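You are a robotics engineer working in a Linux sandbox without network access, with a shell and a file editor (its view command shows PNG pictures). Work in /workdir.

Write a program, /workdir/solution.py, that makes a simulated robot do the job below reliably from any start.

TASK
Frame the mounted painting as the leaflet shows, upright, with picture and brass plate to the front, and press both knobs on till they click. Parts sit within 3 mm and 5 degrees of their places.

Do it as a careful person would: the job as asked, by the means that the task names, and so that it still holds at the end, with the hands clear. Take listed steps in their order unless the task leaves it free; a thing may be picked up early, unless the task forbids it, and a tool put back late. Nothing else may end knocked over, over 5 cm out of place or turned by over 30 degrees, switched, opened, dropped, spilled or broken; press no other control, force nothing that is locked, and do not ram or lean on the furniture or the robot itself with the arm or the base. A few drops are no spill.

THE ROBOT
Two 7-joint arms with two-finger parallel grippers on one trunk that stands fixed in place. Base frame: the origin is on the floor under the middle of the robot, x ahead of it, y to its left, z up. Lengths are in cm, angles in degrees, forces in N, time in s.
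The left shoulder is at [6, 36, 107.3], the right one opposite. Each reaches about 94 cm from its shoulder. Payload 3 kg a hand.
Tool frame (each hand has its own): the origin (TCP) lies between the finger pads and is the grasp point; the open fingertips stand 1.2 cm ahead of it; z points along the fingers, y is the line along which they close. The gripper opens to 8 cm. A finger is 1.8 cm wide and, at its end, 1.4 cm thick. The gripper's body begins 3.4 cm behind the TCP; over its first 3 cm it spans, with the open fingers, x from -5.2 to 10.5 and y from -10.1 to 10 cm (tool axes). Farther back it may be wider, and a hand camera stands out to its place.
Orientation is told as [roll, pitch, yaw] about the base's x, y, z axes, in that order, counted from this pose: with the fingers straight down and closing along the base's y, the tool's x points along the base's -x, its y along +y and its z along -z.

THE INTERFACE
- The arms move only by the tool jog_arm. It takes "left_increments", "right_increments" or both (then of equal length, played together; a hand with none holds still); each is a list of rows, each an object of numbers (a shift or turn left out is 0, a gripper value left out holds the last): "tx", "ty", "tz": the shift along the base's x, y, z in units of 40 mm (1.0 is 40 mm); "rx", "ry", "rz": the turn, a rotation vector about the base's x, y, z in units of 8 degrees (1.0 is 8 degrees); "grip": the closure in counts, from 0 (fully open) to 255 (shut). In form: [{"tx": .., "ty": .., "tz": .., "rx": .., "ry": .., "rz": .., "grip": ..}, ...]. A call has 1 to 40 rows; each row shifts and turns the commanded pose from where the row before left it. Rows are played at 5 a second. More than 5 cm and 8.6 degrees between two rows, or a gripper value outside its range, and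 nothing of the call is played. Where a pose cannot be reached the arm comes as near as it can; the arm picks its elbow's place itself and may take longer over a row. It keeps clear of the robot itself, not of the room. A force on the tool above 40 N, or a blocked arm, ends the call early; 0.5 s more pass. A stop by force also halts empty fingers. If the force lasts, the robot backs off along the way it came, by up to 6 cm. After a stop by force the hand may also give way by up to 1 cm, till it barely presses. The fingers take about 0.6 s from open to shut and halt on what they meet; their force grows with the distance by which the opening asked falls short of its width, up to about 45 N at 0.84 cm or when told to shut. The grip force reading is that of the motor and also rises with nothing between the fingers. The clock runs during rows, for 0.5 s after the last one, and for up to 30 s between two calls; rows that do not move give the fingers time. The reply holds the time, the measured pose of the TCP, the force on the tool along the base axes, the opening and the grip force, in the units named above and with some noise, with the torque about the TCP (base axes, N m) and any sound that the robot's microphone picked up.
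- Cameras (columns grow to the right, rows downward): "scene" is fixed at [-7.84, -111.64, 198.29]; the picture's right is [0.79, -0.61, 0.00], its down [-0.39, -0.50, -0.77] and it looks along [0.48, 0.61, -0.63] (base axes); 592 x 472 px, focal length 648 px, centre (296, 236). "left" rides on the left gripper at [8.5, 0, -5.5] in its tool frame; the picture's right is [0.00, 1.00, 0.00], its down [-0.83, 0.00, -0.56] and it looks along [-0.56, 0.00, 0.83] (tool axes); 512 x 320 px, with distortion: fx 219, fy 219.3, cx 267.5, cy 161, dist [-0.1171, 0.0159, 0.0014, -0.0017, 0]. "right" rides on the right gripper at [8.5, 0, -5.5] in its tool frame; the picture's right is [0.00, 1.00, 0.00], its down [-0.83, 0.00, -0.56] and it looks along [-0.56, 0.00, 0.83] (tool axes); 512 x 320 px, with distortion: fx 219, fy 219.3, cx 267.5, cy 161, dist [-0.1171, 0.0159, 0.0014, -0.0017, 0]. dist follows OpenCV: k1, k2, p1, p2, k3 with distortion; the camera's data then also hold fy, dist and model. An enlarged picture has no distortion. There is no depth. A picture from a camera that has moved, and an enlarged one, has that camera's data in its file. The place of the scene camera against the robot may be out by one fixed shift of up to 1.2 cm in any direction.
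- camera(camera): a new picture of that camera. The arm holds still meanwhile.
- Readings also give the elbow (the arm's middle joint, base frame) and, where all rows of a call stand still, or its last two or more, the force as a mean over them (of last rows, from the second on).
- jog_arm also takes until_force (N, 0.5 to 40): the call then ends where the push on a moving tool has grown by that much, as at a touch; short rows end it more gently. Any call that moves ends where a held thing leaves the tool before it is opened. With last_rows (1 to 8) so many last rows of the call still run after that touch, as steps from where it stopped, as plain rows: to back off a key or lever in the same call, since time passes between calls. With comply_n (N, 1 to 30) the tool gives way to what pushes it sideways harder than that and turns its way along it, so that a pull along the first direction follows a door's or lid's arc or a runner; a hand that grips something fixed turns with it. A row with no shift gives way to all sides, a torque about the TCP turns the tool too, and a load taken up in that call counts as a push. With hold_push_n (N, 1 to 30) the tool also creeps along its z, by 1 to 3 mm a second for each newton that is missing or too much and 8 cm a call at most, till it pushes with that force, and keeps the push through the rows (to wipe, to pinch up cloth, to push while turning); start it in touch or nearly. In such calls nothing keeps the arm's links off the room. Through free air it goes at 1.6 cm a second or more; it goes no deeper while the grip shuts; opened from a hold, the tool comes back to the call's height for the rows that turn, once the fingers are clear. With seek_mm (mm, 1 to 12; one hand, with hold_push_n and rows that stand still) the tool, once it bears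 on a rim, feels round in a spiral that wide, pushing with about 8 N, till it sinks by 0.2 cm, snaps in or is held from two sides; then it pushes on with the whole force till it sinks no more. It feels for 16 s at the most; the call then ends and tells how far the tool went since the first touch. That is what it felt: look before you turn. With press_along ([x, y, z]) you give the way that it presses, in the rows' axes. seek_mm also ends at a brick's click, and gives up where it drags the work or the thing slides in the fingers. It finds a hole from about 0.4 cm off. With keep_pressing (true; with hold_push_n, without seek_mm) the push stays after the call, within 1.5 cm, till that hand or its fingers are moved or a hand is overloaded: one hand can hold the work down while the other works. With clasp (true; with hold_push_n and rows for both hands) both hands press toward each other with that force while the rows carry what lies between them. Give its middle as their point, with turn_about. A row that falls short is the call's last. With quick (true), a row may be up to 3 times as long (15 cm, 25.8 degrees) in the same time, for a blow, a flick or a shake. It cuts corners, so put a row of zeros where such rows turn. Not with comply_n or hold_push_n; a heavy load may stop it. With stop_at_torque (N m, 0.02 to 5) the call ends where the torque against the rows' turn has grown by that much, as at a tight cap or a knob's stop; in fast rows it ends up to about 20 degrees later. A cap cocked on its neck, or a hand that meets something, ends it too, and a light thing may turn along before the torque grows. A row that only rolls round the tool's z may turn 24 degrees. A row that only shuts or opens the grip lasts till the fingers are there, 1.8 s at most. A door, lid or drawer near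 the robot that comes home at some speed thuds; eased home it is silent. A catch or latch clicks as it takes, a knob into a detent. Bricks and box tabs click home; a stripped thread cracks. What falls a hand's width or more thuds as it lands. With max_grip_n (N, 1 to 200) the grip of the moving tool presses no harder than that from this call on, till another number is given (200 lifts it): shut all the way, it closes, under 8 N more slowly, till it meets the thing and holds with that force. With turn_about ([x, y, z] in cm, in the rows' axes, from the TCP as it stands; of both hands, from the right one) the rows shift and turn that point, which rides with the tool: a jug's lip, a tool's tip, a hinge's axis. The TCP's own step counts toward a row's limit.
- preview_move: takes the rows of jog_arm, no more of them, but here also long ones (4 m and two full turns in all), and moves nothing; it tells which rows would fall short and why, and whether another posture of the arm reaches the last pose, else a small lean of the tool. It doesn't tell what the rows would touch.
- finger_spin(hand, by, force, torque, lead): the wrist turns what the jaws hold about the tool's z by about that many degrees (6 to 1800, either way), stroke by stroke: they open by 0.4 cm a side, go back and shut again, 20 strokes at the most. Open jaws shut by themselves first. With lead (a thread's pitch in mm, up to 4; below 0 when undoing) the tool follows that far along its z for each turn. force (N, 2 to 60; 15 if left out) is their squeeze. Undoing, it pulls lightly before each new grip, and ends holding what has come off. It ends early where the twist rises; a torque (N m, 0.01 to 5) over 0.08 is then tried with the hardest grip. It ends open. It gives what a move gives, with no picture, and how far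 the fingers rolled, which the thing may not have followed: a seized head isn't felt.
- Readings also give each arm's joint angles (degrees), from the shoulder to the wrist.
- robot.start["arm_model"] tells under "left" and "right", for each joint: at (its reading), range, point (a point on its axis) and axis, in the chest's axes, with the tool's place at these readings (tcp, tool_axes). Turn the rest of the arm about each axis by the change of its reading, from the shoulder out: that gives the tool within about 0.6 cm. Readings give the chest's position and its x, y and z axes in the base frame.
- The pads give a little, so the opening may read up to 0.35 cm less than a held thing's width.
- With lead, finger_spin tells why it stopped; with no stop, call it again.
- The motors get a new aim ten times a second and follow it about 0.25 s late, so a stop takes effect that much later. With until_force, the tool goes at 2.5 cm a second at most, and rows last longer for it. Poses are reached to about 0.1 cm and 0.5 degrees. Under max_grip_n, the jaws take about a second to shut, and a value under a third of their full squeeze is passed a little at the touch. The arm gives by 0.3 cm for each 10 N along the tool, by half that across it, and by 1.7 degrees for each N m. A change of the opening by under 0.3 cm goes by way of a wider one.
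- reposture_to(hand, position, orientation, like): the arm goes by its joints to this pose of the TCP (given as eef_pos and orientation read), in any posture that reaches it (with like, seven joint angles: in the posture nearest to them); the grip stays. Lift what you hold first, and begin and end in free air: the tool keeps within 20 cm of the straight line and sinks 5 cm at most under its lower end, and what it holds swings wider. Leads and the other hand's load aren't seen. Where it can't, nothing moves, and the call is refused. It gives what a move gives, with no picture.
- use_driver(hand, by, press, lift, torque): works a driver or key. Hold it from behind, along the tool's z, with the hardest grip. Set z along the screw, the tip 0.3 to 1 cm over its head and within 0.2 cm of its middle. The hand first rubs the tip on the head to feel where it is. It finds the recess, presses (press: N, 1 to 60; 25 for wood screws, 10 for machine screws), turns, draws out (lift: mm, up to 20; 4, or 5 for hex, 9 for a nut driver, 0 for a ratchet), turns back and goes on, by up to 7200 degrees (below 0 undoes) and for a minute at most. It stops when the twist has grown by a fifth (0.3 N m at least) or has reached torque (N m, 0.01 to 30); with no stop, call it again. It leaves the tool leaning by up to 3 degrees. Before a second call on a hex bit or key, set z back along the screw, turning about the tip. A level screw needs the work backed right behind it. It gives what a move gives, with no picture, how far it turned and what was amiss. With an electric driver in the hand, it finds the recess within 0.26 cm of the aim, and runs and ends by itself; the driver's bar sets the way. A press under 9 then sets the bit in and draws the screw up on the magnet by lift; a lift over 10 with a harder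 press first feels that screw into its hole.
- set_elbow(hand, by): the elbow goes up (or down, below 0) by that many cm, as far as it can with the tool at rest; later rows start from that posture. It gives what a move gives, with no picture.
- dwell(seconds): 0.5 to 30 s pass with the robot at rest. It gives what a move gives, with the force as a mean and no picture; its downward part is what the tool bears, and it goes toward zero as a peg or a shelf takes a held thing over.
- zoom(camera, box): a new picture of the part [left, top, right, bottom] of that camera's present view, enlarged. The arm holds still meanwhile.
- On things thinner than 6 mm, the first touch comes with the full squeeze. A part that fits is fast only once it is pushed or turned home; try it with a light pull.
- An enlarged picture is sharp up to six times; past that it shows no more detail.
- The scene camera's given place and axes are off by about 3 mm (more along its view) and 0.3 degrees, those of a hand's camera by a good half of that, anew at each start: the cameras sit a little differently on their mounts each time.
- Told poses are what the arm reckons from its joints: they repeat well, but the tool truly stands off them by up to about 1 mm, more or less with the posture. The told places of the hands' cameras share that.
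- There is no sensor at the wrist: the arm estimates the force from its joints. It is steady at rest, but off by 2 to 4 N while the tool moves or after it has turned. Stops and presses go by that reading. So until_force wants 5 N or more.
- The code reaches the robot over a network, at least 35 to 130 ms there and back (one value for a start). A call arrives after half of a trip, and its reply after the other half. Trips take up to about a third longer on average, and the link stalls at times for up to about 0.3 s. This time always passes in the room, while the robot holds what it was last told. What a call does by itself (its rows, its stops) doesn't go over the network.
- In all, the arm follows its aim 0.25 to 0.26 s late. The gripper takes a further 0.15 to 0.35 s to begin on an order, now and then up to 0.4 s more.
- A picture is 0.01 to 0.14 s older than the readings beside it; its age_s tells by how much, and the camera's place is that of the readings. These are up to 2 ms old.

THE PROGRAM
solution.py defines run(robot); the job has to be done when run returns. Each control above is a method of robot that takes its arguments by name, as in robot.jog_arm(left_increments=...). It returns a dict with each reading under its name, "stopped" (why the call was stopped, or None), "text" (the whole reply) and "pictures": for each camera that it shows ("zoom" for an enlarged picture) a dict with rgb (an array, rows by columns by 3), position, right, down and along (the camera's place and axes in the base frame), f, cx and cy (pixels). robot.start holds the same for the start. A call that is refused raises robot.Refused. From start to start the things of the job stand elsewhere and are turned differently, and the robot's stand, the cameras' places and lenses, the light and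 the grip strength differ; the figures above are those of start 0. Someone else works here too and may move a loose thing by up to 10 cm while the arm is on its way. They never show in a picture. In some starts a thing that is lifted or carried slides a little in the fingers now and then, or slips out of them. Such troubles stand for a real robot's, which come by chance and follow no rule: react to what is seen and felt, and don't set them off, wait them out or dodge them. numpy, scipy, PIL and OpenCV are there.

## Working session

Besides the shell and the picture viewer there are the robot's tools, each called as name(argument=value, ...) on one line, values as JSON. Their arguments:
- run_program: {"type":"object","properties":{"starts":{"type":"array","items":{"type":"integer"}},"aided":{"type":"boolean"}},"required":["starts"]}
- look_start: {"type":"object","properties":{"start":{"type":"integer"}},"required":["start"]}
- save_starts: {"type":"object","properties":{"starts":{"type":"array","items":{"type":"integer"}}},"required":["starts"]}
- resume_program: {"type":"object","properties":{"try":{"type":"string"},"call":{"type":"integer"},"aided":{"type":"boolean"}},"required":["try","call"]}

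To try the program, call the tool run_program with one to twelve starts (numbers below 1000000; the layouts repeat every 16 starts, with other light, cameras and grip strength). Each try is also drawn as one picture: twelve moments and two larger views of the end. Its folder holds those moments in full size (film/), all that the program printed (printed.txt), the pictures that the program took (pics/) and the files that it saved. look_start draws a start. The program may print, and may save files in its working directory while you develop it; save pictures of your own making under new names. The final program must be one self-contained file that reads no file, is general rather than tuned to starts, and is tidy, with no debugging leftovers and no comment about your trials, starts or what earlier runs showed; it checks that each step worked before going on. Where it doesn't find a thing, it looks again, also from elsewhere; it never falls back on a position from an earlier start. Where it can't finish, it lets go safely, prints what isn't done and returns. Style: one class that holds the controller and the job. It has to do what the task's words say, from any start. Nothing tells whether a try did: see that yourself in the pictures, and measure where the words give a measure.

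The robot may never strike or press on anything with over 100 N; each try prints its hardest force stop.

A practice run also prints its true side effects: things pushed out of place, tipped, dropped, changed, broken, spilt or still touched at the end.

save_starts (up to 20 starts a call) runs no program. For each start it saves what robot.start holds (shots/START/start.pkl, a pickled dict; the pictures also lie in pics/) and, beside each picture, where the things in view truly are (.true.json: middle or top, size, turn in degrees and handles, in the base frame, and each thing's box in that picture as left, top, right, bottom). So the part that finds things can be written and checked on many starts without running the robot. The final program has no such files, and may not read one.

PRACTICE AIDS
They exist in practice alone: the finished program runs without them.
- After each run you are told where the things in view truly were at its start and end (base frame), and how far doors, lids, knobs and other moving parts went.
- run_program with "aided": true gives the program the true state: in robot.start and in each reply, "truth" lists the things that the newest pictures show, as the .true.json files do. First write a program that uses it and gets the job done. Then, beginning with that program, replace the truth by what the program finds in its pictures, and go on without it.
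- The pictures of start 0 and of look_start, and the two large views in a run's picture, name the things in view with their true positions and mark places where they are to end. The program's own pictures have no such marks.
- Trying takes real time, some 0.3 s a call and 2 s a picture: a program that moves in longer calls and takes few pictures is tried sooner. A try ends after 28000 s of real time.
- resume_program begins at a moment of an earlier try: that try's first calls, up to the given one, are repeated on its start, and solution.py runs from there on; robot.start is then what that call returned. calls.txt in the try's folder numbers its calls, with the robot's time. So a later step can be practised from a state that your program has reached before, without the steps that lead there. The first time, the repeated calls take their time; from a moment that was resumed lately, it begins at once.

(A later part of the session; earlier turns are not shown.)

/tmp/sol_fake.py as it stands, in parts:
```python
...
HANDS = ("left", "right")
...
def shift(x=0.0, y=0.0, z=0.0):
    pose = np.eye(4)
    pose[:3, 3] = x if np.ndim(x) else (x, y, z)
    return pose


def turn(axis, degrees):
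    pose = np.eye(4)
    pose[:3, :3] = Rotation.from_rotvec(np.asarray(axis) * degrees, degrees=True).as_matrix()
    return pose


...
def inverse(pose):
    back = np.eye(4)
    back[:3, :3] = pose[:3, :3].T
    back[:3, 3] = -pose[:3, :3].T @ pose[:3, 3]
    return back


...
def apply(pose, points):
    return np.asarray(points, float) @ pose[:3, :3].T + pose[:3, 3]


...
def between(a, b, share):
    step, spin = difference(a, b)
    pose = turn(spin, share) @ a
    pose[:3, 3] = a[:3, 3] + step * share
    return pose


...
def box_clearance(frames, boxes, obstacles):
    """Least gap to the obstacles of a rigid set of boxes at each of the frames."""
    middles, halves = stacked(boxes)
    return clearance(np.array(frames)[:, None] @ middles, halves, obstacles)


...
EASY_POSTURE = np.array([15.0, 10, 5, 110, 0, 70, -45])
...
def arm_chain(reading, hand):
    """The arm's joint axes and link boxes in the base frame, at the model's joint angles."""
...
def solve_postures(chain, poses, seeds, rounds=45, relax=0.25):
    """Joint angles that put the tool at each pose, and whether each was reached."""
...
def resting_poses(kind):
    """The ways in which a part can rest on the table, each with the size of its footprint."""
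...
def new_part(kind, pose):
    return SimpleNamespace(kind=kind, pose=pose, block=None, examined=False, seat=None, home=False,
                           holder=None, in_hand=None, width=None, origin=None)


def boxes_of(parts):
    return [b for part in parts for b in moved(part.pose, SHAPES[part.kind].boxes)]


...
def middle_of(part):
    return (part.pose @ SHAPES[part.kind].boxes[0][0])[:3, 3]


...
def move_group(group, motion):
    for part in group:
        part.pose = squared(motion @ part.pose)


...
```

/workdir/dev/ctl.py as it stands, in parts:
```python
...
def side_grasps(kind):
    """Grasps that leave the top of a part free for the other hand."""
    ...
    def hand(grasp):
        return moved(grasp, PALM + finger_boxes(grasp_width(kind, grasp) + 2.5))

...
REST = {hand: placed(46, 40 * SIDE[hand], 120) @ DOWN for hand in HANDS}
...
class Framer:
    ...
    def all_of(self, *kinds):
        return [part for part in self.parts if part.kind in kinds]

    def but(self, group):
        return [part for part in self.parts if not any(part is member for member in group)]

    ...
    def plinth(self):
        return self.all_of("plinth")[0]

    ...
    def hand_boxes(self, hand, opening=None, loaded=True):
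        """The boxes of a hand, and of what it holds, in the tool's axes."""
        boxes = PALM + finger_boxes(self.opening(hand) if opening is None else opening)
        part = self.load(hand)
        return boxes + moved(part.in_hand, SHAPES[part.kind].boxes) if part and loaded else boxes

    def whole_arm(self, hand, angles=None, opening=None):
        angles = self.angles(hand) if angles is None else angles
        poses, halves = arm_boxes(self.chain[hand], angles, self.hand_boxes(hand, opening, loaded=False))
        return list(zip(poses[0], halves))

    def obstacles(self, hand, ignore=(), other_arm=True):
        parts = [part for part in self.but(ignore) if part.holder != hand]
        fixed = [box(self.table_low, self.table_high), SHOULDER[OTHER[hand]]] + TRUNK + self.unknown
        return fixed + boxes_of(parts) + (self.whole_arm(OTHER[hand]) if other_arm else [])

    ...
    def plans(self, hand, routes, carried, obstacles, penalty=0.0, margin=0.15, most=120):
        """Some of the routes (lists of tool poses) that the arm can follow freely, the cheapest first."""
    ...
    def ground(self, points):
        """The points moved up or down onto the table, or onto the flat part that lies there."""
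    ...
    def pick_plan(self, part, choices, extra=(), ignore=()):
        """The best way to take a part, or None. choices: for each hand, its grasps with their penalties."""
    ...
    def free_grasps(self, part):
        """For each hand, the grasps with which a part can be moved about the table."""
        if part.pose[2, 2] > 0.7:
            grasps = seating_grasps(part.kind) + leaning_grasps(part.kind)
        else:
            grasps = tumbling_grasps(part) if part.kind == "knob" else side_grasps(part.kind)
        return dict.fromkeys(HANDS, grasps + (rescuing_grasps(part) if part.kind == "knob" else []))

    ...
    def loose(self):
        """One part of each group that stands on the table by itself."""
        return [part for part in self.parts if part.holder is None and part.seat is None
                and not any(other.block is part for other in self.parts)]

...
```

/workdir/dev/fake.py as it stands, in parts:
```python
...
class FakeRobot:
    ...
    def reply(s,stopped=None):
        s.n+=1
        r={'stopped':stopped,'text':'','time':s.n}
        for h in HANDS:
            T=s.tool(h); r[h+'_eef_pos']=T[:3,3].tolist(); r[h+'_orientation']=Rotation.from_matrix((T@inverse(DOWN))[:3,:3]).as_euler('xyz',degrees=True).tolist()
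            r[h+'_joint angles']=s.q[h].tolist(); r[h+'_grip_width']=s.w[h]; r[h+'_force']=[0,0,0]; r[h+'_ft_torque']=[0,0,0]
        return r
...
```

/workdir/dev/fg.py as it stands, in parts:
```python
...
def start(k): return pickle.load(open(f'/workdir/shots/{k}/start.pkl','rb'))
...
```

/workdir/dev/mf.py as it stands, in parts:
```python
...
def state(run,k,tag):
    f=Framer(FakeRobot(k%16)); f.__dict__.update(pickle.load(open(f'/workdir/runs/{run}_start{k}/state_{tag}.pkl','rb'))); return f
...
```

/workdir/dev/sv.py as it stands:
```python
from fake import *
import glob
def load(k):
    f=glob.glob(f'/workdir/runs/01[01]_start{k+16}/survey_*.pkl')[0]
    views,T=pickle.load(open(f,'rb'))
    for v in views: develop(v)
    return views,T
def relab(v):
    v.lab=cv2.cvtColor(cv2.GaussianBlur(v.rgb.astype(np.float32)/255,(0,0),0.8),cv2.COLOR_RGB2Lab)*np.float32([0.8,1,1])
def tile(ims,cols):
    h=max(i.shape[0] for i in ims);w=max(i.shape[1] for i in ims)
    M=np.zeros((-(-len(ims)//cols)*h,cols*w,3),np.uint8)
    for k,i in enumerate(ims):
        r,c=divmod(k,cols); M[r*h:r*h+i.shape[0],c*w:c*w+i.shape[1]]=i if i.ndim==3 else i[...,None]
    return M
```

```bash
cd /workdir/dev; cat geo_v7.py ctl_v7.py > ../solution.py; export OMP_NUM_THREADS=1 OPENBLAS_NUM_THREADS=1; sed -n 812,852p ctl.py; cat mf.py dbg.py; (timeout 560 python3 fake.py 0 1 2 3 4 5 6 7 > /tmp/f1.txt 2>&1 &) ; sleep 2; timeout 560 python3 fake.py 8 9 10 11 12 13 14 15 > /tmp/f2.txt 2>&1; cat /tmp/f1.txt /tmp/f2.txt
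```

```text
            grasps = seating_grasps(part.kind) + leaning_grasps(part.kind)
        else:
            grasps = tumbling_grasps(part) if part.kind == "knob" else side_grasps(part.kind)
        return dict.fromkeys(HANDS, grasps + (rescuing_grasps(part) if part.kind == "knob" else []))

    def frame_room(self):
        """The space that the finished frame takes, with room for the hands that work on it."""
        return moved(self.plinth.pose if self.plinth.home else self.site, [box((-5, -11, -2), (5, 11, 23))])

    def slide_aside(self, sheet, keep_clear):
        """Slides a sheet with its block out of the given boxes; it is slid back when it is taken."""
        home, group = self.bound.get(sheet.kind, sheet.pose), self.group_of(sheet)
        boxes, others = moved(inverse(sheet.pose), boxes_of(group)), boxes_of(self.but(group)) + self.unknown
        moves = sorted(itertools.product(range(-90, 91, 10), range(-24, 25, 2)), key=lambda m: abs(m[0]) / 6 + abs(m[1]))
        for swing, length in moves:
            end = sheet.pose @ turn(Z, swing) @ shift(length)
            foot = corners_of(moved(end, boxes[1:]))[:, :2]
            if ((foot > self.table_low[:2] + 1) & (foot < self.table_high[:2] - 1)).all() \
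                    and box_clearance([end], boxes, keep_clear)[0] > 2.0 \
                    and box_clearance(sliding_way(sheet.pose, end), boxes, others).min() > 0.8:
                self.bound[sheet.kind] = end
                try:
                    plan = self.pick_plan(sheet, self.free_grasps(sheet))
                    if plan:
                        self.grip(sheet, plan)
                        self.let_go(plan.hand, 2.5)
                        return
                finally:
                    self.bound[sheet.kind] = home
        raise RuntimeError(f"there is no room for the {sheet.kind}")

    def free_places(self, part, attitude, keep_clear):
        """Poses outside the given boxes at which a part can be left, and a penalty for each."""
        if part.kind in GROOVE_X:
            slots = [block.pose @ placed(0, 0, SLOT_FLOOR, yaw) for block in self.loose() if block.kind == "block"
                     for yaw in (0, 180)]
            return np.reshape(slots, (-1, 4, 4)), np.zeros(len(slots))
        boxes = SHAPES[part.kind].boxes
        centre = (attitude @ boxes[0][0])[:3, 3]
        lying = shift(-centre[0], -centre[1], self.table_high[2] - corners_of(moved(attitude, boxes))[:, 2].min()) @ attitude
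        spots = np.array(list(itertools.product(range(58, 86, 2), range(-72, 40, 2), (0, 20, -20, 45, -45, 90, -90))))
from sv import *
import __main__
def state(run,k,tag):
    f=Framer(FakeRobot(k%16)); f.__dict__.update(pickle.load(open(f'/workdir/runs/{run}_start{k}/state_{tag}.pkl','rb'))); return f
def meas(run,k,n):
    views,bodies,others,cs,o=pickle.load(open(glob.glob(f'/workdir/runs/{run}_start{k}/m{n:04d}_*.pkl')[-1],'rb'))
    for v in views: develop(v)
    return views,bodies,others,cs,o
if __name__=='__main__':
    f=state('012',8,124); views,bodies,others,cs,o=meas('012',8,127)
    f.parts=others+bodies[0][0]; v=views[0]
    m=f.mask(v); print(f.table_tint, np.median(v.tint[m>0.5],0))
    cv2.imwrite('/tmp/a.png',np.hstack([v.rgb[...,::-1],np.uint8(np.dstack([m]*3)*255)]))
def part_pkl(run,k,n):
    views,part,others,rest=pickle.load(open(sorted(glob.glob(f'/workdir/runs/{run}_start{k}/m{n:04d}_*_[rb]e*.pkl'))[-1],'rb'))
    for v in views: develop(v)
    tag=max(int(x.split('_')[-1][:-4]) for x in glob.glob(f'/workdir/runs/{run}_start{k}/state_*.pkl'))
    f=state(run,k,tag); f.parts=others+[part]
    return f,views,part,rest


import pickle, time, traceback, warnings
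warnings.filterwarnings('ignore')
np.set_printoptions(precision=2, suppress=True, linewidth=200)
TN={'frame plinth':'plinth','grooved post':'post','clear pane':'pane','window mount':'mount','mounted painting':'painting','backing board':'board','top rail':'rail','brass knob':'knob','slotted block':'block','framing leaflet':'leaflet'}
LOG=[]
class Dbg(Framer):
    n=0; nm=0; truth=None; quiet=False
    def log(s,*a):
        LOG.append(f"[{s.n} {s.reading['time']:.0f}s] "+' '.join(map(str,a))+'\n'); open('log.txt','a').write(LOG[-1])
    def send(s,control,**a):
        try: r=Framer.send(s,control,**a)
        except s.robot.Refused as e:
            s.log('REFUSED',control,e); raise
        s.n+=1
        ex=[l for l in r['text'].split('\n') if not l.startswith(('left_','right_','time','chest','left joints','right joints','stops so far'))]
        if control in('jog_arm','reposture_to','dwell'):
            h=a.get('hand') or ('left' if 'left_increments' in a else 'right')
            if ex or 'until_force' in a or 'hold_push_n' in a: s.log('   ',control[:3],h,{k:v for k,v in a.items() if k in('until_force','hold_push_n')},r[h+'_eef_pos'],'F',r[h+'_force'],'w',r[h+'_grip_width'],[e[:110] for e in ex])
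            if 'other arm' in r['text']:
                A=s.whole_arm(h); B=s.whole_arm(OTHER[h]); G=np.array([[box_clearance([np.eye(4)],[x],[y])[0] for y in B] for x in A])
                s.log('NOTE arms',round(G.min(),1),[int(x) for x in np.unravel_index(G.argmin(),G.shape)],s.angles(h),s.angles(OTHER[h]),ex)
            if 'passed its limit' in r['text'] or 'thud' in r['text']: s.log('NOTE',ex)
            if control=='reposture_to' and np.abs(s.angles(h)-a['like']).max()>12: s.log('POSTURE off',s.angles(h),np.array(a['like']))
        if control=='zoom' and 'truth' in r:
            s.truth=s.truth or {}
            for t in r['truth']: s.truth[(TN.get(t['name']),)+tuple(t['centre'])]=(s.n,t)
            s.last_truth=r['truth']
        return r
    def measure(s,views,bodies,camera_slack=0.0,**o):
        if s.quiet: return Framer.measure(s,views,bodies,camera_slack,**o)
        pre=pickle.dumps(([SimpleNamespace(**{k:v for k,v in vars(w).items() if k not in('lab','tint')}) for w in views],bodies,s.but([p for b in bodies for p in b[0]]),camera_slack,o))
        old=[b[0][0].pose for b in bodies]; vp=[w.pose for w in views]
        res=Framer.measure(s,views,bodies,camera_slack,**o); s.nm+=1
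        name=f'm{s.n:04d}_{s.nm:03d}_{bodies[0][0][0].kind}'.replace(' ','')
        open(name+'.pkl','wb').write(pre)
        allp=s.parts; ims=[]
        for w in views:
            im=w.rgb[:,:,::-1].copy()
            for k,b in enumerate(bodies):
                P,_,_=edge_points(w,b[0],s.but(b[0]),12.)
                for u in project(w,P): cv2.circle(im,(int(u[0]*8),int(u[1]*8)),6,[(255,0,255),(255,255,0),(0,255,255),(255,0,0)][k%4],-1,cv2.LINE_AA,3)
            ims.append(im)
        cv2.imwrite(name+'.jpg',np.hstack(ims) if len(ims)<4 else np.vstack([np.hstack((ims+[ims[0]*0]*2)[i:i+3]) for i in range(0,len(ims),3)]),[1,92])
        s.log('  fit',name,[(b[0][0].kind,round(float(m[0]),2),m[1],np.r_[difference(o_,b[0][0].pose)]) for b,m,o_ in zip(bodies[:3],res,old)],[np.r_[difference(a,w.pose)] for a,w in zip(vp,views)][:1] if np.max(camera_slack)>0 else '')
        return res
    def take_hold(s,hand,part):
        Framer.take_hold(s,hand,part); g=inverse(part.in_hand)
        s.log('hold',hand,part.kind,'at',g[:3,3],'z',g[:3,2],'w',s.opening(hand),'tool',s.tool(hand)[:3,3],'q',s.angles(hand).round())
    def settle(s,hand,goal,tip,**k):
        n=s.n; Framer.settle(s,hand,goal,tip,**k)
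        s.log('  settled',s.n-n,'miss',apply(s.tool(hand),tip)-apply(goal,tip),difference(goal,s.tool(hand))[1])
    def try_entry(s,part,seat,aside):
        r=Framer.try_entry(s,part,seat,aside); P=inverse(s.plinth.pose@shift(seat[:3,3]))@part.pose
        s.log('TAP',part.kind,part.holder,aside,'in' if r else 'OUT','depth',round(s.depth(part,seat),2),'foot',apply(P,[0,0,-TENON*(part.kind=='post')])[:2],difference(s.plinth.pose@seat,part.pose)[1]); return r
    def calibrate(s,h):
        a=s.mount[h]; Framer.calibrate(s,h); s.log('CAL',h,np.r_[difference(np.eye(4),inverse(a)@s.mount[h])])
    def examine(s,k):
        a=k.pose; s.hush(Framer.examine,k); s.log('examined',k.kind,middle_of(k),'turned',round(distance(a,k.pose)[1]),'up',round(k.pose[2,2],1),getattr(s,'qs',[])[-6:]); s.qs=[]
    def match(s,*a):
        q=Framer.match(s,*a); s.qs=getattr(s,'qs',[])[-8:]+[round(float(q),2)]; return q
    def wedged(s,v,*a):
        r=Framer.wedged(s,v,*a)
        if r: s.log('NOTE wedged')
        return r
    def save(s,tag):
        pickle.dump({k:v for k,v in vars(s).items() if k not in('robot','reading')},open(f'state_{tag}.pkl','wb')); s.log('STATE',tag,'cpu',round(time.process_time()))
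    def install(s,part):
        s.save(f'{s.n}'); s.log('=== install',part.kind); Framer.install(s,part)
    def park(s,part,*k):
        s.log('=== park',part.kind,middle_of(part)); Framer.park(s,part,*k); s.log('parked',middle_of(part))
    def ribbing(s,*a):
        r=Framer.ribbing(s,*a); s.log('  ribbing',r); return r
    def slide_aside(s,p,k):
        s.log('=== slide',p.kind,middle_of(p)); Framer.slide_aside(s,p,k); s.log('slid',middle_of(p),yaw_of(p.pose))
    def grip(s,p,plan):
        if plan: s.log('  grip',p.kind,plan.hand,plan.approach[1:],plan.approach[0][:3,3],round(plan.cost,1))
        return Framer.grip(s,p,plan)
    def report(s,e):
        s.log('TROUBLE',e,[x.name for x in traceback.extract_tb(e.__traceback__) if x.name not in('run','work','attempt')][-5:]); s.ntr=getattr(s,'ntr',0)+1
        s.save(f'{s.n}')
        if s.ntr>=MAXT : raise SystemError('stop')
    def read_table(s,views):
        pickle.dump(([SimpleNamespace(**{k:v for k,v in vars(w).items() if k not in('lab','tint')}) for w in views],s.parts,s.table_tint),open(f'survey_{s.n}.pkl','wb'))
        s.quiet=True; Framer.read_table(s,views); s.quiet=False
        s.log('SURVEY',len(s.parts),[(p.kind,middle_of(p).round(1).tolist()) for p in s.loose()])
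    def hush(s,f,*a,**k):
        q,s.quiet=s.quiet,True
        try: return f(s,*a,**k)
        finally: s.quiet=q
    def draw(s,views,part,tag):
        s.nm+=1; name=f'm{s.n:04d}_{s.nm:03d}_{part.kind}_{tag}'; ims=[]
        for w in views:
            im=w.rgb[:,:,::-1].copy()
            for u in project(w,edge_points(w,[part],s.but([part]),12.)[0]): cv2.circle(im,(int(u[0]*8),int(u[1]*8)),6,(255,0,255),-1,cv2.LINE_AA,3)
            ims.append(im)
        cv2.imwrite(name+'.jpg',np.hstack(ims),[1,92]); return name
    def dump(s,views,part,*rest):
        return pickle.dumps(([SimpleNamespace(**{k:v for k,v in vars(w).items() if k not in('lab','tint')}) for w in views],part,s.but([part]),rest))
    def refind(s,part,views,*a):
        pre=s.dump(views,part,*a); old=part.pose
        try: s.hush(Framer.refind,part,views,*a)
        finally:
            name=s.draw(views,part,'refind'); open(name+'.pkl','wb').write(pre); new=part.pose
            q=s.hush(Framer.match,part,views,0,0); move_group(s.group_of(part),new@inverse(part.pose))
            s.log('  ',name,round(q,2),np.r_[difference(old,new)],'up',round(new[2,2],1))
    def best_fit(s,part,views,motions,frame,slack,*a):
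        pre=s.dump(views,part,frame,slack); old=part.pose
        q=s.hush(Framer.best_fit,part,views,motions,frame,slack,*a)
        name=s.draw(views,part,'best'); open(name+'.pkl','wb').write(pre)
        d=difference(inverse(frame)@old,inverse(frame)@part.pose)
        s.log('  ',name,round(q,2),np.r_[d],'NOTE slid' if part.holder and distance(old,part.pose)[0]>0.7 else '')
        return q
    def still_there(s,part,hand):
        group,before=s.group_of(part),part.pose; views=[s.photo(hand, corners_of(boxes_of(group)), 1.5)]
        share,count=s.hush(Framer.measure,views,[s.body(part)])[0]; d=difference(before,part.pose)
        s.log('  ',s.draw(views,part,'still'),round(share,2),count,np.r_[d]); move_group(group, before @ inverse(part.pose))
        return share > 0.45 or count < 15
    def look_over(s):
        s.log('=== look over'); Framer.look_over(s)
    def shares(s,v,what,*a):
        r=Framer.shares(s,v,what,*a)
        if not s.undone(): s.log('  shares',what,r)
        return r
    def press(s,p):
        s.log('NOTE press',p.kind); Framer.press(s,p)
    def check_seat(s,part,hand):
        r=Framer.check_seat(s,part,hand); s.log('seat',part.kind,np.array(r)); return r
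MAXT=14
def run(robot):
    d=Dbg(robot)
    try: d.run()
    except SystemError: pass
    except Exception: d.log(traceback.format_exc())
    open('log.txt','w').write(''.join(LOG)); print(''.join(l[:160]+'\n'*(len(l)>160) for l in LOG if 'TROUBLE' in l or 'Traceback' in l or 'NOTE' in l),'undone',d.undone(),d.faults)
The painting is framed.
8 OK 392 calls 107 pics 47 s park rail [ 76. -60.]; park post [84. 38.]; park knob [ 68. -66.]; park knob [ 60. -26.]; slide pane [ 3. -5.] -20; board l (0, 12) y3 c2.5
The painting is framed.
9 OK 374 calls 106 pics 54 s park rail [ 60. -32.]; park post [68. 38.]; park knob [ 68. -36.]; park knob [ 74. -34.]; board l (0, 24) y0 c3.4; painting r (0, 6) y0 c1.3
The painting is framed.
10 OK 366 calls 106 pics 39 s park rail [ 60. -34.]; park post [ 66. -58.]; park knob [ 68. -40.]; park knob [ 66. -46.]; board l (0, 42) y3 c8.6; painting r (0, 6) y0 c2.0; mount r (0, 6) y0 c0.7
The painting is framed.
11 OK 380 calls 106 pics 59 s park rail [60. 18.]; park post [72. 32.]; park knob [ 64. -40.]; park knob [ 84. -30.]; board l (0, 24) y3 c3.7; painting r (0, 18) y0 c2.6
The painting is framed.
12 OK 399 calls 106 pics 58 s park rail [62. 18.]; park post [68. 36.]; park knob [ 76. -64.]; park knob [70. 30.]; board l (0, 36) y0 c6.7; painting r (0, 6) y0 c2.0
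The painting is framed.
13 OK 392 calls 106 pics 48 s park rail [ 62. -46.]; park post [68. 32.]; park knob [ 68. -52.]; park knob [ 72. -58.]; board l (0, 12) y0 c1.9; painting r (0, 12) y3 c3.4
The painting is framed.
14 OK 384 calls 106 pics 44 s park rail [ 60. -52.]; park post [72. 24.]; park knob [ 68. -62.]; park knob [70. 30.]; board l (0, 18) y0 c4.0; painting r (0, 36) y0 c4.6
The painting is framed.
15 OK 384 calls 107 pics 51 s park rail [ 60. -46.]; park post [74. 34.]; park knob [ 70. -38.]; park knob [ 66. -40.]; slide mount [-1.  6.] 60; board l (0, 42) y3 c5.7; painting r (0, 6) y0 c1.5
```

```bash
sleep 20; cat /tmp/f1.txt; ps aux | grep fake | head -3; cd /workdir/dev; cat geo.py | sed -n 1,330p
```

```text
agent     9194  0.0  0.0   7696  3260 ?        S    08:20   0:00 timeout 560 python3 fake.py 0 1 2 3 4 5 6 7
agent     9218  0.0  0.0   4320  2688 ?        S    08:27   0:00 grep fake
"""Frames a painting with two arms: plinth, posts, four sheets, rail and knobs."""
import itertools
import re
from types import SimpleNamespace

import cv2
import numpy as np
from scipy.spatial.transform import Rotation

# Lengths are in cm and angles in degrees. A pose is a 4 x 4 matrix; a box is a
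# pair (pose of its middle, half sizes).
HANDS = ("left", "right")
OTHER = {"left": "right", "right": "left"}
SIDE = {"left": 1, "right": -1}
X, Y, Z = np.eye(3)


def shift(x=0.0, y=0.0, z=0.0):
    pose = np.eye(4)
    pose[:3, 3] = x if np.ndim(x) else (x, y, z)
    return pose


def turn(axis, degrees):
    pose = np.eye(4)
    pose[:3, :3] = Rotation.from_rotvec(np.asarray(axis) * degrees, degrees=True).as_matrix()
    return pose


def placed(x, y, z, yaw=0.0):
    return shift(x, y, z) @ turn(Z, yaw)


def inverse(pose):
    back = np.eye(4)
    back[:3, :3] = pose[:3, :3].T
    back[:3, 3] = -pose[:3, :3].T @ pose[:3, 3]
    return back


def squared(pose):
    """The pose with the rounding errors taken out of its axes."""
    exact = shift(pose[:3, 3])
    left, _, right = np.linalg.svd(pose[:3, :3])
    exact[:3, :3] = left @ right
    return exact


def apply(pose, points):
    return np.asarray(points, float) @ pose[:3, :3].T + pose[:3, 3]


def unit(v):
    return v / np.maximum(np.linalg.norm(v, axis=-1, keepdims=True), 1e-9)


def difference(a, b):
    """Shift and turn (rotation vector, base axes) that lead from pose a to pose b."""
    spin = Rotation.from_matrix(b[:3, :3] @ a[:3, :3].T).as_rotvec(degrees=True)
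    return b[:3, 3] - a[:3, 3], spin


def distance(a, b):
    return tuple(float(np.linalg.norm(d)) for d in difference(a, b))


def between(a, b, share):
    step, spin = difference(a, b)
    pose = turn(spin, share) @ a
    pose[:3, 3] = a[:3, 3] + step * share
    return pose


def yaw_of(pose):
    return float(np.degrees(np.arctan2(pose[1, 0], pose[0, 0])))


def about(point, spin):
    return shift(point) @ spin @ shift(-np.asarray(point, float))


def slid(pose, motion):
    """The pose after as much of a motion as lies in the plane of the table."""
    return shift(*(motion @ pose)[:2, 3], pose[2, 3]) @ turn(Z, yaw_of(motion)) @ shift(-pose[:3, 3]) @ pose


def levelled(pose):
    """The pose turned so that its steepest axis is plumb."""
    axis = pose[:3, np.abs(pose[2, :3]).argmax()]
    spin = Rotation.align_vectors([Z], [axis * np.sign(axis[2])])[0].as_rotvec(degrees=True)
    return about(pose[:3, 3], turn(spin, 1)) @ pose


def box(low, high):
    low, high = np.array(low, float), np.array(high, float)
    return shift((low + high) / 2), np.abs(high - low) / 2


def moved(pose, boxes):
    return [(pose @ middle, half) for middle, half in boxes]


def stacked(boxes):
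    return np.array([b[0] for b in boxes]), np.array([b[1] for b in boxes])


def gaps(poses_a, halves_a, poses_b, halves_b):
    """For pairs of boxes, a lower bound of their distance (below 0: they overlap)."""
    ra, rb = poses_a[:, :3, :3], poses_b[:, :3, :3]
    r = np.einsum("nki,nkj->nij", ra, rb)
    t = np.einsum("nki,nk->ni", ra, poses_b[:, :3, 3] - poses_a[:, :3, 3])
    size = np.abs(r)
    out_a = np.abs(t) - halves_a - np.einsum("nij,nj->ni", size, halves_b)
    out_b = np.abs(np.einsum("nij,ni->nj", r, t)) - halves_b - np.einsum("nij,ni->nj", size, halves_a)
    gap = np.maximum(out_a.max(1), out_b.max(1))
    for out in (out_a, out_b):
        gap = np.where(gap > 0, np.maximum(gap, np.linalg.norm(np.maximum(out, 0), axis=1)), gap)
    for i, j in itertools.product(range(3), repeat=2):
        i1, i2, j1, j2 = (i + 1) % 3, (i + 2) % 3, (j + 1) % 3, (j + 2) % 3
        length = np.sqrt(np.maximum(1 - r[:, i, j] ** 2, 1e-9))
        apart = (np.abs(t[:, i2] * r[:, i1, j] - t[:, i1] * r[:, i2, j])
                 - halves_a[:, i1] * size[:, i2, j] - halves_a[:, i2] * size[:, i1, j]
                 - halves_b[:, j1] * size[:, i, j2] - halves_b[:, j2] * size[:, i, j1])
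        gap = np.where(length > 0.05, np.maximum(gap, apart / length), gap)
    return gap


def clearance(poses, halves, obstacles, far=8.0):
    """Least gap to the obstacles for each of N sets of boxes (poses: N x B x 4 x 4)."""
    least = np.full(len(poses), far)
    if obstacles:
        others, other_halves = stacked(obstacles)
        local = np.einsum("oki,nbok->nboi", others[:, :3, :3], poses[:, :, None, :3, 3] - others[:, :3, 3])
        outside = np.linalg.norm(np.maximum(np.abs(local) - other_halves, 0), axis=-1)
        n, b, o = np.nonzero(outside - np.linalg.norm(halves, axis=1)[:, None] < far)
        if len(n):
            np.minimum.at(least, n, gaps(poses[n, b], halves[b], others[o], other_halves[o]))
    return least


def box_clearance(frames, boxes, obstacles):
    """Least gap to the obstacles of a rigid set of boxes at each of the frames."""
    middles, halves = stacked(boxes)
    return clearance(np.array(frames)[:, None] @ middles, halves, obstacles)


# ---------------------------------------------------------------- the robot

DOWN = turn(Y, 180)
PALM = [box((-2.8, -10.5, -6.0), (2.8, 10.5, -3.2)), box((-3.5, -10.6, -10.5), (3.5, 10.6, -6.0)),
        box((7.0, -2.0, -8.8), (11.3, 2.0, -4.2)), box((3, -1, -10.5), (8, 1, -6)),
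        box((-5.6, -2.6, -9.0), (-2, 2.6, -4.1)), box((-5, -5, -16), (5, 5, -10.5))]
TRUNK = [box((-40, -60, 0), (24, 60, 76)), box((-30, -18, 70), (10, 18, 122))]
SHOULDER = {hand: box((-8, 24 * SIDE[hand], 70), (17, 48 * SIDE[hand], 116)) for hand in HANDS}
ARM_LENGTH, WRIST_OFFSET, FLANGE = 71.7, 8.8, 20.7
EASY_POSTURE = np.array([15.0, 10, 5, 110, 0, 70, -45])


def finger_boxes(opening):
    half = opening / 2
    return [box((-0.95, side * a, low), (0.95, side * b, high)) for side in (1, -1)
            for a, b, low, high in ((half, half + 1.45, -0.9, 1.2), (half + 0.3, half + 2.7, -3.4, -0.9))]


def tool_pose(position, orientation):
    pose = shift(np.array(position))
    pose[:3, :3] = Rotation.from_euler("xyz", orientation, degrees=True).as_matrix() @ DOWN[:3, :3]
    return pose


def camera_mount(reading, hand):
    """The pose of a hand's camera in the tool's axes, as the robot tells it."""
    picture = reading["pictures"][hand]
    pose = shift(np.array(picture["position"]))
    pose[:3, :3] = np.c_[picture["right"], picture["down"], picture["along"]]
    return squared(inverse(tool_pose(reading[f"{hand}_eef_pos"], reading[f"{hand}_orientation"])) @ pose)


def arm_chain(reading, hand):
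    """The arm's joint axes and link boxes in the base frame, at the model's joint angles."""
    model = reading["arm_model"][hand]
    chest = shift(np.array(reading["chest position"]))
    chest[:3, :3] = np.array(reading["chest axes"]).T
    points, axes = apply(chest, model["point"]), unit(np.array(model["axis"]) @ chest[:3, :3].T)
    tool = shift(np.array(model["tcp"]))
    tool[:3, :3] = Rotation.from_matrix(np.array(model["tool_axes"]).T).as_matrix()
    tool = chest @ tool

    def frame(origin, z, y):
        pose = shift(origin)
        y = unit(y - z * (y @ z))
        pose[:3, :3] = np.c_[np.cross(y, z), y, z]
        return pose

    reach = tool[:3, 2]
    upper = frame(points[1], unit(points[3] - points[1]), axes[3])
    fore = frame(points[4], axes[4] * np.sign(axes[4] @ (points[3] - points[4])), -SIDE[hand] * axes[5])
    wrist = frame(points[4], reach, np.cross(reach, tool[:3, 3] - points[4]))
    links = [(2, upper, box((-7, -10, 20), (7, 10, 39))),
             (4, fore, box((-6, -6, 16), (6, 6, 42))),
             (4, fore, box((-5.5, -6.5, -5.5), (5.5, 13.5, 18))),
             (5, wrist, box((-5.5, -5.5, -8), (13.8, 5.5, 6))),
             (6, tool, box((-3.3, 0, -16), (3.3, 9.3 * SIDE[hand], -10.7)))]
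    return SimpleNamespace(at=np.array(model["at"]), limits=np.array(model["range"]), points=points, axes=axes,
                           tool=tool, links=[(j, pose @ b[0], b[1]) for j, pose, b in links])


def forward(chain, angles):
    """For N postures: how each of the seven links has moved (N x 7 x 4 x 4)."""
    change = np.radians(np.atleast_2d(angles) - chain.at)
    skew = np.cross(np.eye(3)[None], chain.axes[:, None])
    spins = np.eye(3) + np.sin(change)[..., None, None] * skew + (1 - np.cos(change))[..., None, None] * (skew @ skew)
    frames = np.zeros(change.shape + (4, 4))
    frames[..., :3, :3], frames[..., 3, 3] = spins, 1
    frames[..., :3, 3] = chain.points - (spins @ chain.points[..., None])[..., 0]
    for j in range(1, 7):
        frames[:, j] = frames[:, j - 1] @ frames[:, j]
    return frames


def arm_boxes(chain, angles, carried):
    """For N postures: the poses and half sizes of the arm's boxes and of those that the tool carries."""
    frames = forward(chain, angles)
    links = chain.links + [(6, chain.tool @ middle, half) for middle, half in carried]
    return (frames[:, [link[0] for link in links]] @ np.array([link[1] for link in links]),
            np.array([link[2] for link in links]))


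def solve_postures(chain, poses, seeds, rounds=45, relax=0.25):
    """Joint angles that put the tool at each pose, and whether each was reached."""
    angles = np.array(seeds, float)
    low, high = chain.limits[:, 0] + 9, chain.limits[:, 1] - 9
    low[3] = 38
    middle, span = (low + high) / 2, (high - low) / 2
    for left in range(rounds, -1, -1):
        frames = forward(chain, angles)
        tool = frames[:, 6] @ chain.tool
        spin = Rotation.from_matrix(poses[:, :3, :3] @ tool[:, :3, :3].transpose(0, 2, 1)).as_rotvec()
        error = np.c_[(poses[:, :3, 3] - tool[:, :3, 3]) / 40, spin]
        size = np.linalg.norm(error, axis=1, keepdims=True)
        if left == 0:
            return angles, size[:, 0] < 0.003
        axes = (frames[..., :3, :3] @ chain.axes[..., None])[..., 0]
        points = (frames[..., :3, :3] @ chain.points[..., None])[..., 0] + frames[..., :3, 3]
        jacobian = np.concatenate([np.cross(axes, tool[:, None, :3, 3] - points) / 40, axes], axis=2)
        normal = jacobian.transpose(0, 2, 1) @ jacobian + (1e-4 + 0.02 * size[..., None]) * np.eye(6)
        pull = -((angles - middle) / span) ** 7 - np.radians(angles - EASY_POSTURE) * [0.2, 0, 0.4, 0, 0, 0, 0]
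        pull *= relax if left > 6 else 0
        rest = error * np.minimum(1, 0.4 / np.maximum(size, 1e-9)) - (pull[:, None] @ jacobian)[:, 0]
        step = pull + (jacobian @ np.linalg.solve(normal, rest[..., None]))[..., 0]
        angles = np.clip(angles + np.degrees(step), low, high)


def posture_cost(chain, angles):
    """How near to the joints' ends, how stretched and how twisted the postures are."""
    room = np.minimum(angles - chain.limits[:, 0], chain.limits[:, 1] - angles)
    room[..., 3] = np.minimum(room[..., 3], angles[..., 3] - 30)
    twist = ((angles - EASY_POSTURE) / [120, 400, 90, 400, 130, 400, 400]) ** 2
    return (np.maximum(1 - room / 40, 0) ** 2).sum(-1) * 3 + twist.sum(-1)


# ---------------------------------------------------------------- the parts

def box_edges(middle, half, sharp=True):
    """Rows of: both ends of an edge, the normals of its two faces, and 1 if it shows as a crease."""
    rows = []
    for axis, a, b in itertools.product(range(3), (-1, 1), (-1, 1)):
        along, first, second = np.roll(middle[:3, :3].T, -axis, 0)
        sizes = np.roll(half, -axis)
        centre = middle[:3, 3] + a * sizes[1] * first + b * sizes[2] * second
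        rows.append(np.r_[centre - sizes[0] * along, centre + sizes[0] * along, a * first, b * second, sharp])
    return rows


def rim_edges(corners, normal):
    return [np.r_[a, b, normal, normal, 1] for a, b in zip(corners, np.roll(corners, -1, 0))]


def circle(radius, y, z, count=20):
    angle = np.linspace(0, 2 * np.pi, count, endpoint=False)
    return np.c_[radius * np.cos(angle), y + radius * np.sin(angle), np.full(count, z)]


def turned_edges(profile, creases=()):
    """Edges of a body turned about z from (radius, z) pairs; but for the creases they show only on its outline."""
    rings = np.array([circle(radius, 0, z) for radius, z in profile])
    ahead = np.roll(rings, -1, 1)
    normals = unit(np.cross(ahead[:-1] + ahead[1:] - rings[:-1] - rings[1:], rings[1:] - rings[:-1]))
    rows = []
    for i, k in itertools.product(range(len(profile) - 1), range(rings.shape[1])):
        rows.append(np.r_[rings[i, k], rings[i + 1, k], normals[i, k], normals[i, k - 1], 0])
        if i:
            rows.append(np.r_[rings[i, k], ahead[i, k], normals[i, k], normals[i - 1, k], i in creases])
    return rows


def rectangle(half_x, half_y, y, z):
    return np.array([(-half_x, y - half_y, z), (half_x, y - half_y, z), (half_x, y + half_y, z), (-half_x, y + half_y, z)])


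# A part's axes are those it has in the finished frame: x to the back, z up. A post's
# grooves face its +y. The plinth's origin is on its top, every other part's at its foot.
SOCKET_Y, PLINTH_HEIGHT = 6.9, 2.4
POST_HEIGHT, TENON, DOWEL = 18.0, 1.8, 2.2
SHEET_WIDTH, SHEET_HEIGHT, SLOT_FLOOR = 12.7, 17.8, 0.6
RAIL_HEIGHT, KNOB_HEIGHT = 1.4, 2.2
GROOVE_X = {"board": 0.99, "painting": 0.33, "mount": -0.33, "pane": -0.99}
BARS = ("rail", "post")


def make_shapes():
    def shape(boxes, edges):
        return SimpleNamespace(boxes=boxes, edges=np.array(edges))

    plinth = box((-4, -10.5, -PLINTH_HEIGHT), (4, 10.5, 0))
    sockets = [e for y in (SOCKET_Y, -SOCKET_Y) for e in rim_edges(rectangle(1.14, 0.74, y, 0), Z)]
    post = box((-1.6, -1.1, 0), (1.6, 1.1, POST_HEIGHT))
    tenon = box((-1.1, -0.7, -TENON), (1.1, 0.7, 0))
    tip = POST_HEIGHT + DOWEL
    dowel = turned_edges([(0.4, POST_HEIGHT), (0.4, tip - 0.25), (0.28, tip), (0.01, tip)])
    unbroken = [e for e in box_edges(*post) if not (e[1] > 0 and e[4] > 0 and e[2] == e[5])]
    rail = box((-1.8, -8.8, 0), (1.8, 8.8, RAIL_HEIGHT))
    holes = [e for y in (SOCKET_Y, -SOCKET_Y) for e in rim_edges(circle(0.5, y, RAIL_HEIGHT, 12), Z)]
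    knob = [(0.01, 0), (0.94, 0), (0.94, 0.95), (1.05, 1.35), (1.05, 1.78), (0.81, 2.04), (0.42, 2.22), (0.01, 2.28)]
    block = box((-3, -4, 0), (3, 4, 2.6))
    page = box((-0.1, -21, 0), (0.1, 21, 30.5))
    leaflet = moved(turn(Y, 30), [page, box((0.3, -21, 0), (24, 21, 30))])
    pad = np.array([[(0.87, 4.9, 0.78), (0.87, 4.9, -0.4)], [(0.57, 4.82, -0.55), (-0.57, 4.82, -0.55)],
                    [(0.87, 4.75, 0.93), (0.87, 4.1, 0.93)], [(-0.87, 4.65, -0.55), (-0.87, 4.15, -0.55)]])
    shapes = {
```

```bash
cat /tmp/f1.txt; cd /workdir/dev; export OMP_NUM_THREADS=1 OPENBLAS_NUM_THREADS=1; timeout 500 python3 k6.py "[(3,6,0,0)]"; cat /tmp/f1.txt
```

```text
The painting is framed.
0 OK 408 calls 107 pics 72 s park rail [ 60. -36.]; park post [74. 30.]; park knob [ 64. -60.]; park knob [62. 14.]; slide mount [-4.  0.] -10; board l (0, 30) y0 c3.7; painting r (0, 6) y0 c1.4
The painting is framed.
1 OK 375 calls 107 pics 45 s park rail [ 64. -50.]; park post [72. 28.]; park knob [ 66. -64.]; park knob [ 70. -32.]; slide mount [-2.  0.] -30; board l (0, 24) y0 c2.7; painting r (0, 30) y0 c3.6
The painting is framed.
2 OK 389 calls 106 pics 44 s park rail [ 60. -32.]; park post [ 66. -62.]; park knob [66. 28.]; park knob [ 78. -64.]; board l (0, 24) y3 c3.7; painting r (0, 6) y0 c1.6
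The painting is framed.
3 OK 405 calls 108 pics 57 s park rail [ 60. -30.]; park post [70. 26.]; park knob [ 78. -58.]; park knob [ 72. -62.]; slide pane [ 3. -7.] -30; slide mount [-6.  0.] -10; board l (0, 24) y3 c5.2; painting r (0, 6) y0 c1.7
The painting is framed.
4 OK 380 calls 107 pics 46 s park rail [ 60. -32.]; park post [60. 20.]; park knob [ 66. -42.]; park knob [ 68. -36.]; board l (0, 30) y0 c5.9; slide pane [-6. -0.] 0; painting r (0, 12) y0 c1.6
The painting is framed.
5 OK 385 calls 106 pics 83 s park rail [ 62. -46.]; park post [66. 18.]; park knob [ 70. -42.]; park knob [ 68. -54.]; board l (0, 24) y3 c3.2; painting r (0, 12) y0 c2.2
The painting is framed.
6 OK 366 calls 106 pics 38 s park rail [ 62. -50.]; park post [ 68. -66.]; park knob [ 68. -44.]; park knob [ 66. -40.]; board l (0, 18) y3 c3.1; painting r (0, 36) y-3 c5.7
The painting is framed.
7 OK 379 calls 106 pics 57 s park rail [60. 20.]; park post [ 84. -46.]; park knob [ 82. -38.]; park knob [ 82. -52.]; board l (0, 12) y3 c2.8; painting r (0, 36) y0 c4.4
(3, 6, 0, 0) FAIL 156 frame->[ 69. -18.] -61; !the frame stood in the way of the knob; frame->[ 69. -18.] -91; !the frame stood in the way of the knob; park knob [ 78. -28.]; !no hand can slide the frame back; park knob [ 78. -28.]; !no hand can slide the frame back; park knob [ 78. -30.]; !no hand can slide the frame back; park knob [ 78. -30.]; !no hand can slide the frame back
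The painting is framed.
0 OK 408 calls 107 pics 72 s park rail [ 60. -36.]; park post [74. 30.]; park knob [ 64. -60.]; park knob [62. 14.]; slide mount [-4.  0.] -10; board l (0, 30) y0 c3.7; painting r (0, 6) y0 c1.4
The painting is framed.
1 OK 375 calls 107 pics 45 s park rail [ 64. -50.]; park post [72. 28.]; park knob [ 66. -64.]; park knob [ 70. -32.]; slide mount [-2.  0.] -30; board l (0, 24) y0 c2.7; painting r (0, 30) y0 c3.6
The painting is framed.
2 OK 389 calls 106 pics 44 s park rail [ 60. -32.]; park post [ 66. -62.]; park knob [66. 28.]; park knob [ 78. -64.]; board l (0, 24) y3 c3.7; painting r (0, 6) y0 c1.6
The painting is framed.
3 OK 405 calls 108 pics 57 s park rail [ 60. -30.]; park post [70. 26.]; park knob [ 78. -58.]; park knob [ 72. -62.]; slide pane [ 3. -7.] -30; slide mount [-6.  0.] -10; board l (0, 24) y3 c5.2; painting r (0, 6) y0 c1.7
The painting is framed.
4 OK 380 calls 107 pics 46 s park rail [ 60. -32.]; park post [60. 20.]; park knob [ 66. -42.]; park knob [ 68. -36.]; board l (0, 30) y0 c5.9; slide pane [-6. -0.] 0; painting r (0, 12) y0 c1.6
The painting is framed.
5 OK 385 calls 106 pics 83 s park rail [ 62. -46.]; park post [66. 18.]; park knob [ 70. -42.]; park knob [ 68. -54.]; board l (0, 24) y3 c3.2; painting r (0, 12) y0 c2.2
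The painting is framed.
6 OK 366 calls 106 pics 38 s park rail [ 62. -50.]; park post [ 68. -66.]; park knob [ 68. -44.]; park knob [ 66. -40.]; board l (0, 18) y3 c3.1; painting r (0, 36) y-3 c5.7
The painting is framed.
7 OK 379 calls 106 pics 57 s park rail [60. 20.]; park post [ 84. -46.]; park knob [ 82. -38.]; park knob [ 82. -52.]; board l (0, 12) y3 c2.8; painting r (0, 36) y0 c4.4
```

```bash
cd /workdir/dev; export OMP_NUM_THREADS=1 OPENBLAS_NUM_THREADS=1; cat > k7.py <<'E'
from mf import *
class F(FakeFramer):
    pass
def setup(x,y,tilt,yaw):
    f=state('023',51,515); f.variety=0; f.__class__=F; f.notes=[]; f.verbose=False; f.nt=0
    f.chain={h:arm_chain(f.robot.start,h) for h in HANDS}
    f.parts=f.but(f.all_of('knob'))
    c=f.ground(apply(f.plinth.pose,[x,y,0]))
    k=new_part('knob',shift(c)@turn(Z,yaw)@resting_poses('knob')[tilt][0]); k.examined=True; f.parts.append(k)
    for h in HANDS: f.robot.q[h]=solve_postures(f.chain[h], REST[h][None], [np.r_[EASY_POSTURE[:6], 0]])[0][0]
    f.reading=f.robot.reply()
    return f,k
if __name__=='__main__':
  for case in eval(sys.argv[1]):
    f,k=setup(*case)
    print(case,[(p.kind,middle_of(p)[:2].round()) for p in f.loose()])
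    group=f.frame+[k]; start=f.plinth.pose
    for dy in (-14,0,14):
        row=[]
        for yaw in (-135,-90,-45,0,45,90,135,180):
            place=shift(3,dy)@start@turn(Z,yaw)
            move_group(group,place@inverse(start)); t=time.process_time()
            p=f.pick_plan(k,f.free_grasps(k),ignore=[q for q in f.parts if q.kind in('block',)])
            move_group(group,start@inverse(place))
            row.append(f'{yaw}:{p.hand[0]}{p.cost:.0f}' if p else f'{yaw}:--')
        print(dy,' '.join(row),round(time.process_time()-t,1),flush=True)
E
timeout 500 python3 k7.py "[(3,6,0,0),(3,0,0,0),(2.3,0,0,0),(-2.2,0,1,90)]" > /tmp/o1 & timeout 500 python3 k7.py "[(2.8,3,1,0),(2.8,7,1,90),(5.2,0,1,0),(-3,6,0,0)]" > /tmp/o2; wait; cat /tmp/o1 /tmp/o2
```

```text
(3, 6, 0, 0) [('leaflet', array([103., -17.])), ('plinth', array([65., -6.])), ('block', array([ 66., -41.])), ('block', array([76., 13.])), ('block', array([88.,  6.])), ('block', array([ 85., -45.])), ('knob', array([68., -0.]))]
-14 -135:r14 -90:r12 -45:-- 0:-- 45:-- 90:r12 135:r12 180:r17 1.2
0 -135:r16 -90:r12 -45:-- 0:-- 45:l17 90:l12 135:r12 180:r14 1.5
14 -135:l13 -90:r12 -45:-- 0:-- 45:l16 90:l12 135:l14 180:r13 1.5
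(3, 0, 0, 0) [('leaflet', array([103., -17.])), ('plinth', array([65., -6.])), ('block', array([ 66., -41.])), ('block', array([76., 13.])), ('block', array([88.,  6.])), ('block', array([ 85., -45.])), ('knob', array([68., -6.]))]
-14 -135:r13 -90:r12 -45:-- 0:-- 45:-- 90:l12 135:r12 180:r15 1.4
0 -135:l13 -90:r12 -45:-- 0:-- 45:-- 90:l12 135:r12 180:l13 1.5
14 -135:l12 -90:r12 -45:-- 0:-- 45:-- 90:l12 135:l13 180:r13 1.4
(2.3, 0, 0, 0) [('leaflet', array([103., -17.])), ('plinth', array([65., -6.])), ('block', array([ 66., -41.])), ('block', array([76., 13.])), ('block', array([88.,  6.])), ('block', array([ 85., -45.])), ('knob', array([67., -6.]))]
-14 -135:-- -90:-- -45:-- 0:-- 45:-- 90:l16 135:-- 180:-- 1.1
0 -135:-- -90:-- -45:-- 0:-- 45:-- 90:l15 135:-- 180:-- 1.3
14 -135:-- -90:-- -45:-- 0:-- 45:-- 90:l15 135:-- 180:-- 1.4
(-2.2, 0, 1, 90) [('leaflet', array([103., -17.])), ('plinth', array([65., -6.])), ('block', array([ 66., -41.])), ('block', array([76., 13.])), ('block', array([88.,  6.])), ('block', array([ 85., -45.])), ('knob', array([62., -6.]))]
-14 -135:-- -90:-- -45:-- 0:-- 45:-- 90:-- 135:-- 180:-- 0.5
0 -135:-- -90:-- -45:-- 0:-- 45:-- 90:-- 135:-- 180:-- 0.5
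14 -135:-- -90:-- -45:-- 0:-- 45:-- 90:-- 135:-- 180:-- 0.6
(2.8, 3, 1, 0) [('leaflet', array([103., -17.])), ('plinth', array([65., -6.])), ('block', array([ 66., -41.])), ('block', array([76., 13.])), ('block', array([88.,  6.])), ('block', array([ 85., -45.])), ('knob', array([67., -3.]))]
-14 -135:-- -90:-- -45:-- 0:-- 45:-- 90:-- 135:-- 180:-- 0.5
0 -135:-- -90:-- -45:-- 0:-- 45:-- 90:-- 135:-- 180:-- 0.6
14 -135:-- -90:-- -45:-- 0:-- 45:-- 90:-- 135:-- 180:-- 0.6
(2.8, 7, 1, 90) [('leaflet', array([103., -17.])), ('plinth', array([65., -6.])), ('block', array([ 66., -41.])), ('block', array([76., 13.])), ('block', array([88.,  6.])), ('block', array([ 85., -45.])), ('knob', array([68.,  1.]))]
-14 -135:-- -90:-- -45:-- 0:-- 45:-- 90:-- 135:-- 180:-- 0.5
0 -135:-- -90:-- -45:-- 0:-- 45:-- 90:-- 135:-- 180:-- 0.6
14 -135:-- -90:-- -45:-- 0:-- 45:-- 90:-- 135:-- 180:-- 0.6
(5.2, 0, 1, 0) [('leaflet', array([103., -17.])), ('plinth', array([65., -6.])), ('block', array([ 66., -41.])), ('block', array([76., 13.])), ('block', array([88.,  6.])), ('block', array([ 85., -45.])), ('knob', array([70., -7.]))]
-14 -135:-- -90:-- -45:-- 0:-- 45:-- 90:l2 135:l1 180:r1 0.6
0 -135:r1 -90:-- -45:-- 0:-- 45:-- 90:l2 135:l1 180:l1 0.7
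14 -135:r1 -90:-- -45:-- 0:-- 45:-- 90:l2 135:l1 180:r1 0.7
(-3, 6, 0, 0) [('leaflet', array([103., -17.])), ('plinth', array([65., -6.])), ('block', array([ 66., -41.])), ('block', array([76., 13.])), ('block', array([88.,  6.])), ('block', array([ 85., -45.])), ('knob', array([62., -0.]))]
-14 -135:-- -90:r15 -45:r12 0:r14 45:r13 90:r15 135:r15 180:-- 1.0
0 -135:-- -90:l12 -45:r12 0:r13 45:r14 90:r15 135:r15 180:-- 1.2
14 -135:-- -90:l12 -45:l14 0:l14 45:l12 90:r15 135:r15 180:-- 1.3
```

```bash
cd /workdir/dev; export OMP_NUM_THREADS=1 OPENBLAS_NUM_THREADS=1; cat > k8.py <<'E'
from k7 import *
f,k=setup(3,6,0,0)
f.parts=f.but([k])
start=f.plinth.pose
def can(f,place,group):
        self=f
        way = [between(self.plinth.pose, place, share) @ inverse(self.plinth.pose) for share in np.linspace(1, 0, 7)]
        holds = [(post, grasp, penalty) for post in self.all_of("post") if post.seat is not None
                 for grasp, penalty in side_grasps("post") if grasp[1, 2] > 0.8]
        routes = [[way[0] @ post.pose @ grasp @ shift(0, 0, -6)] + [motion @ post.pose @ grasp for motion in way]
                  + [post.pose @ grasp @ shift(0, 0, -6)] for post, grasp, _ in holds]
        found = [plan for hand in HANDS for plan in self.plans(
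            hand, routes, self.hand_boxes(hand, 6), self.obstacles(hand, group, other_arm=False), [hold[2] for hold in holds])]
        ok=[plan for plan in found if all(box_clearance([motion], boxes_of(group), self.whole_arm(plan.hand, angles, 6))[0] > 0.3
                   for motion, angles in zip(way, plan.angles[1:]))]
        b=min(ok,key=lambda p:p.cost) if ok else None
        return len(holds),len(found),len(ok),b and (b.hand,round(b.cost,1),holds[b.index][1][:3,3].round(1),holds[b.index][1][:3,2].round(1))
for dx,dy,yaw in [(4,-12,-90),(4,-12,90),(0,0,90),(0,0,-90),(4,0,90),(4,0,-90),(4,-20,0),(0,12,0)]:
    place=shift(dx,dy)@start@turn(Z,yaw); g=f.frame
    a=can(f,place,g); move_group(g,place@inverse(start)); b=can(f,start,g); move_group(g,start@inverse(place))
    print(dx,dy,yaw,a,b,flush=True)
E
python3 k8.py
```

```text
4 -12 -90 (140, 0, 0, None) (140, 0, 0, None)
4 -12 90 (140, 0, 0, None) (140, 0, 0, None)
0 0 90 (140, 0, 0, None) (140, 0, 0, None)
0 0 -90 (140, 0, 0, None) (140, 0, 0, None)
4 0 90 (140, 0, 0, None) (140, 0, 0, None)
4 0 -90 (140, 0, 0, None) (140, 0, 0, None)
4 -20 0 (140, 47, 22, ('left', np.float64(1.3), array([-0. , -0.4,  8.5]), array([ 0.,  1., -0.]))) (140, 47, 22, ('left', np.float64(1.3), array([-0. , -0.4,  8.5]), array([ 0.,  1., -0.])))
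0 12 0 (140, 54, 26, ('left', np.float64(0.9), array([-0. , -0.4,  8.5]), array([ 0.,  1., -0.]))) (140, 54, 26, ('left', np.float64(0.9), array([-0. , -0.4,  8.5]), array([ 0.,  1., -0.])))
```

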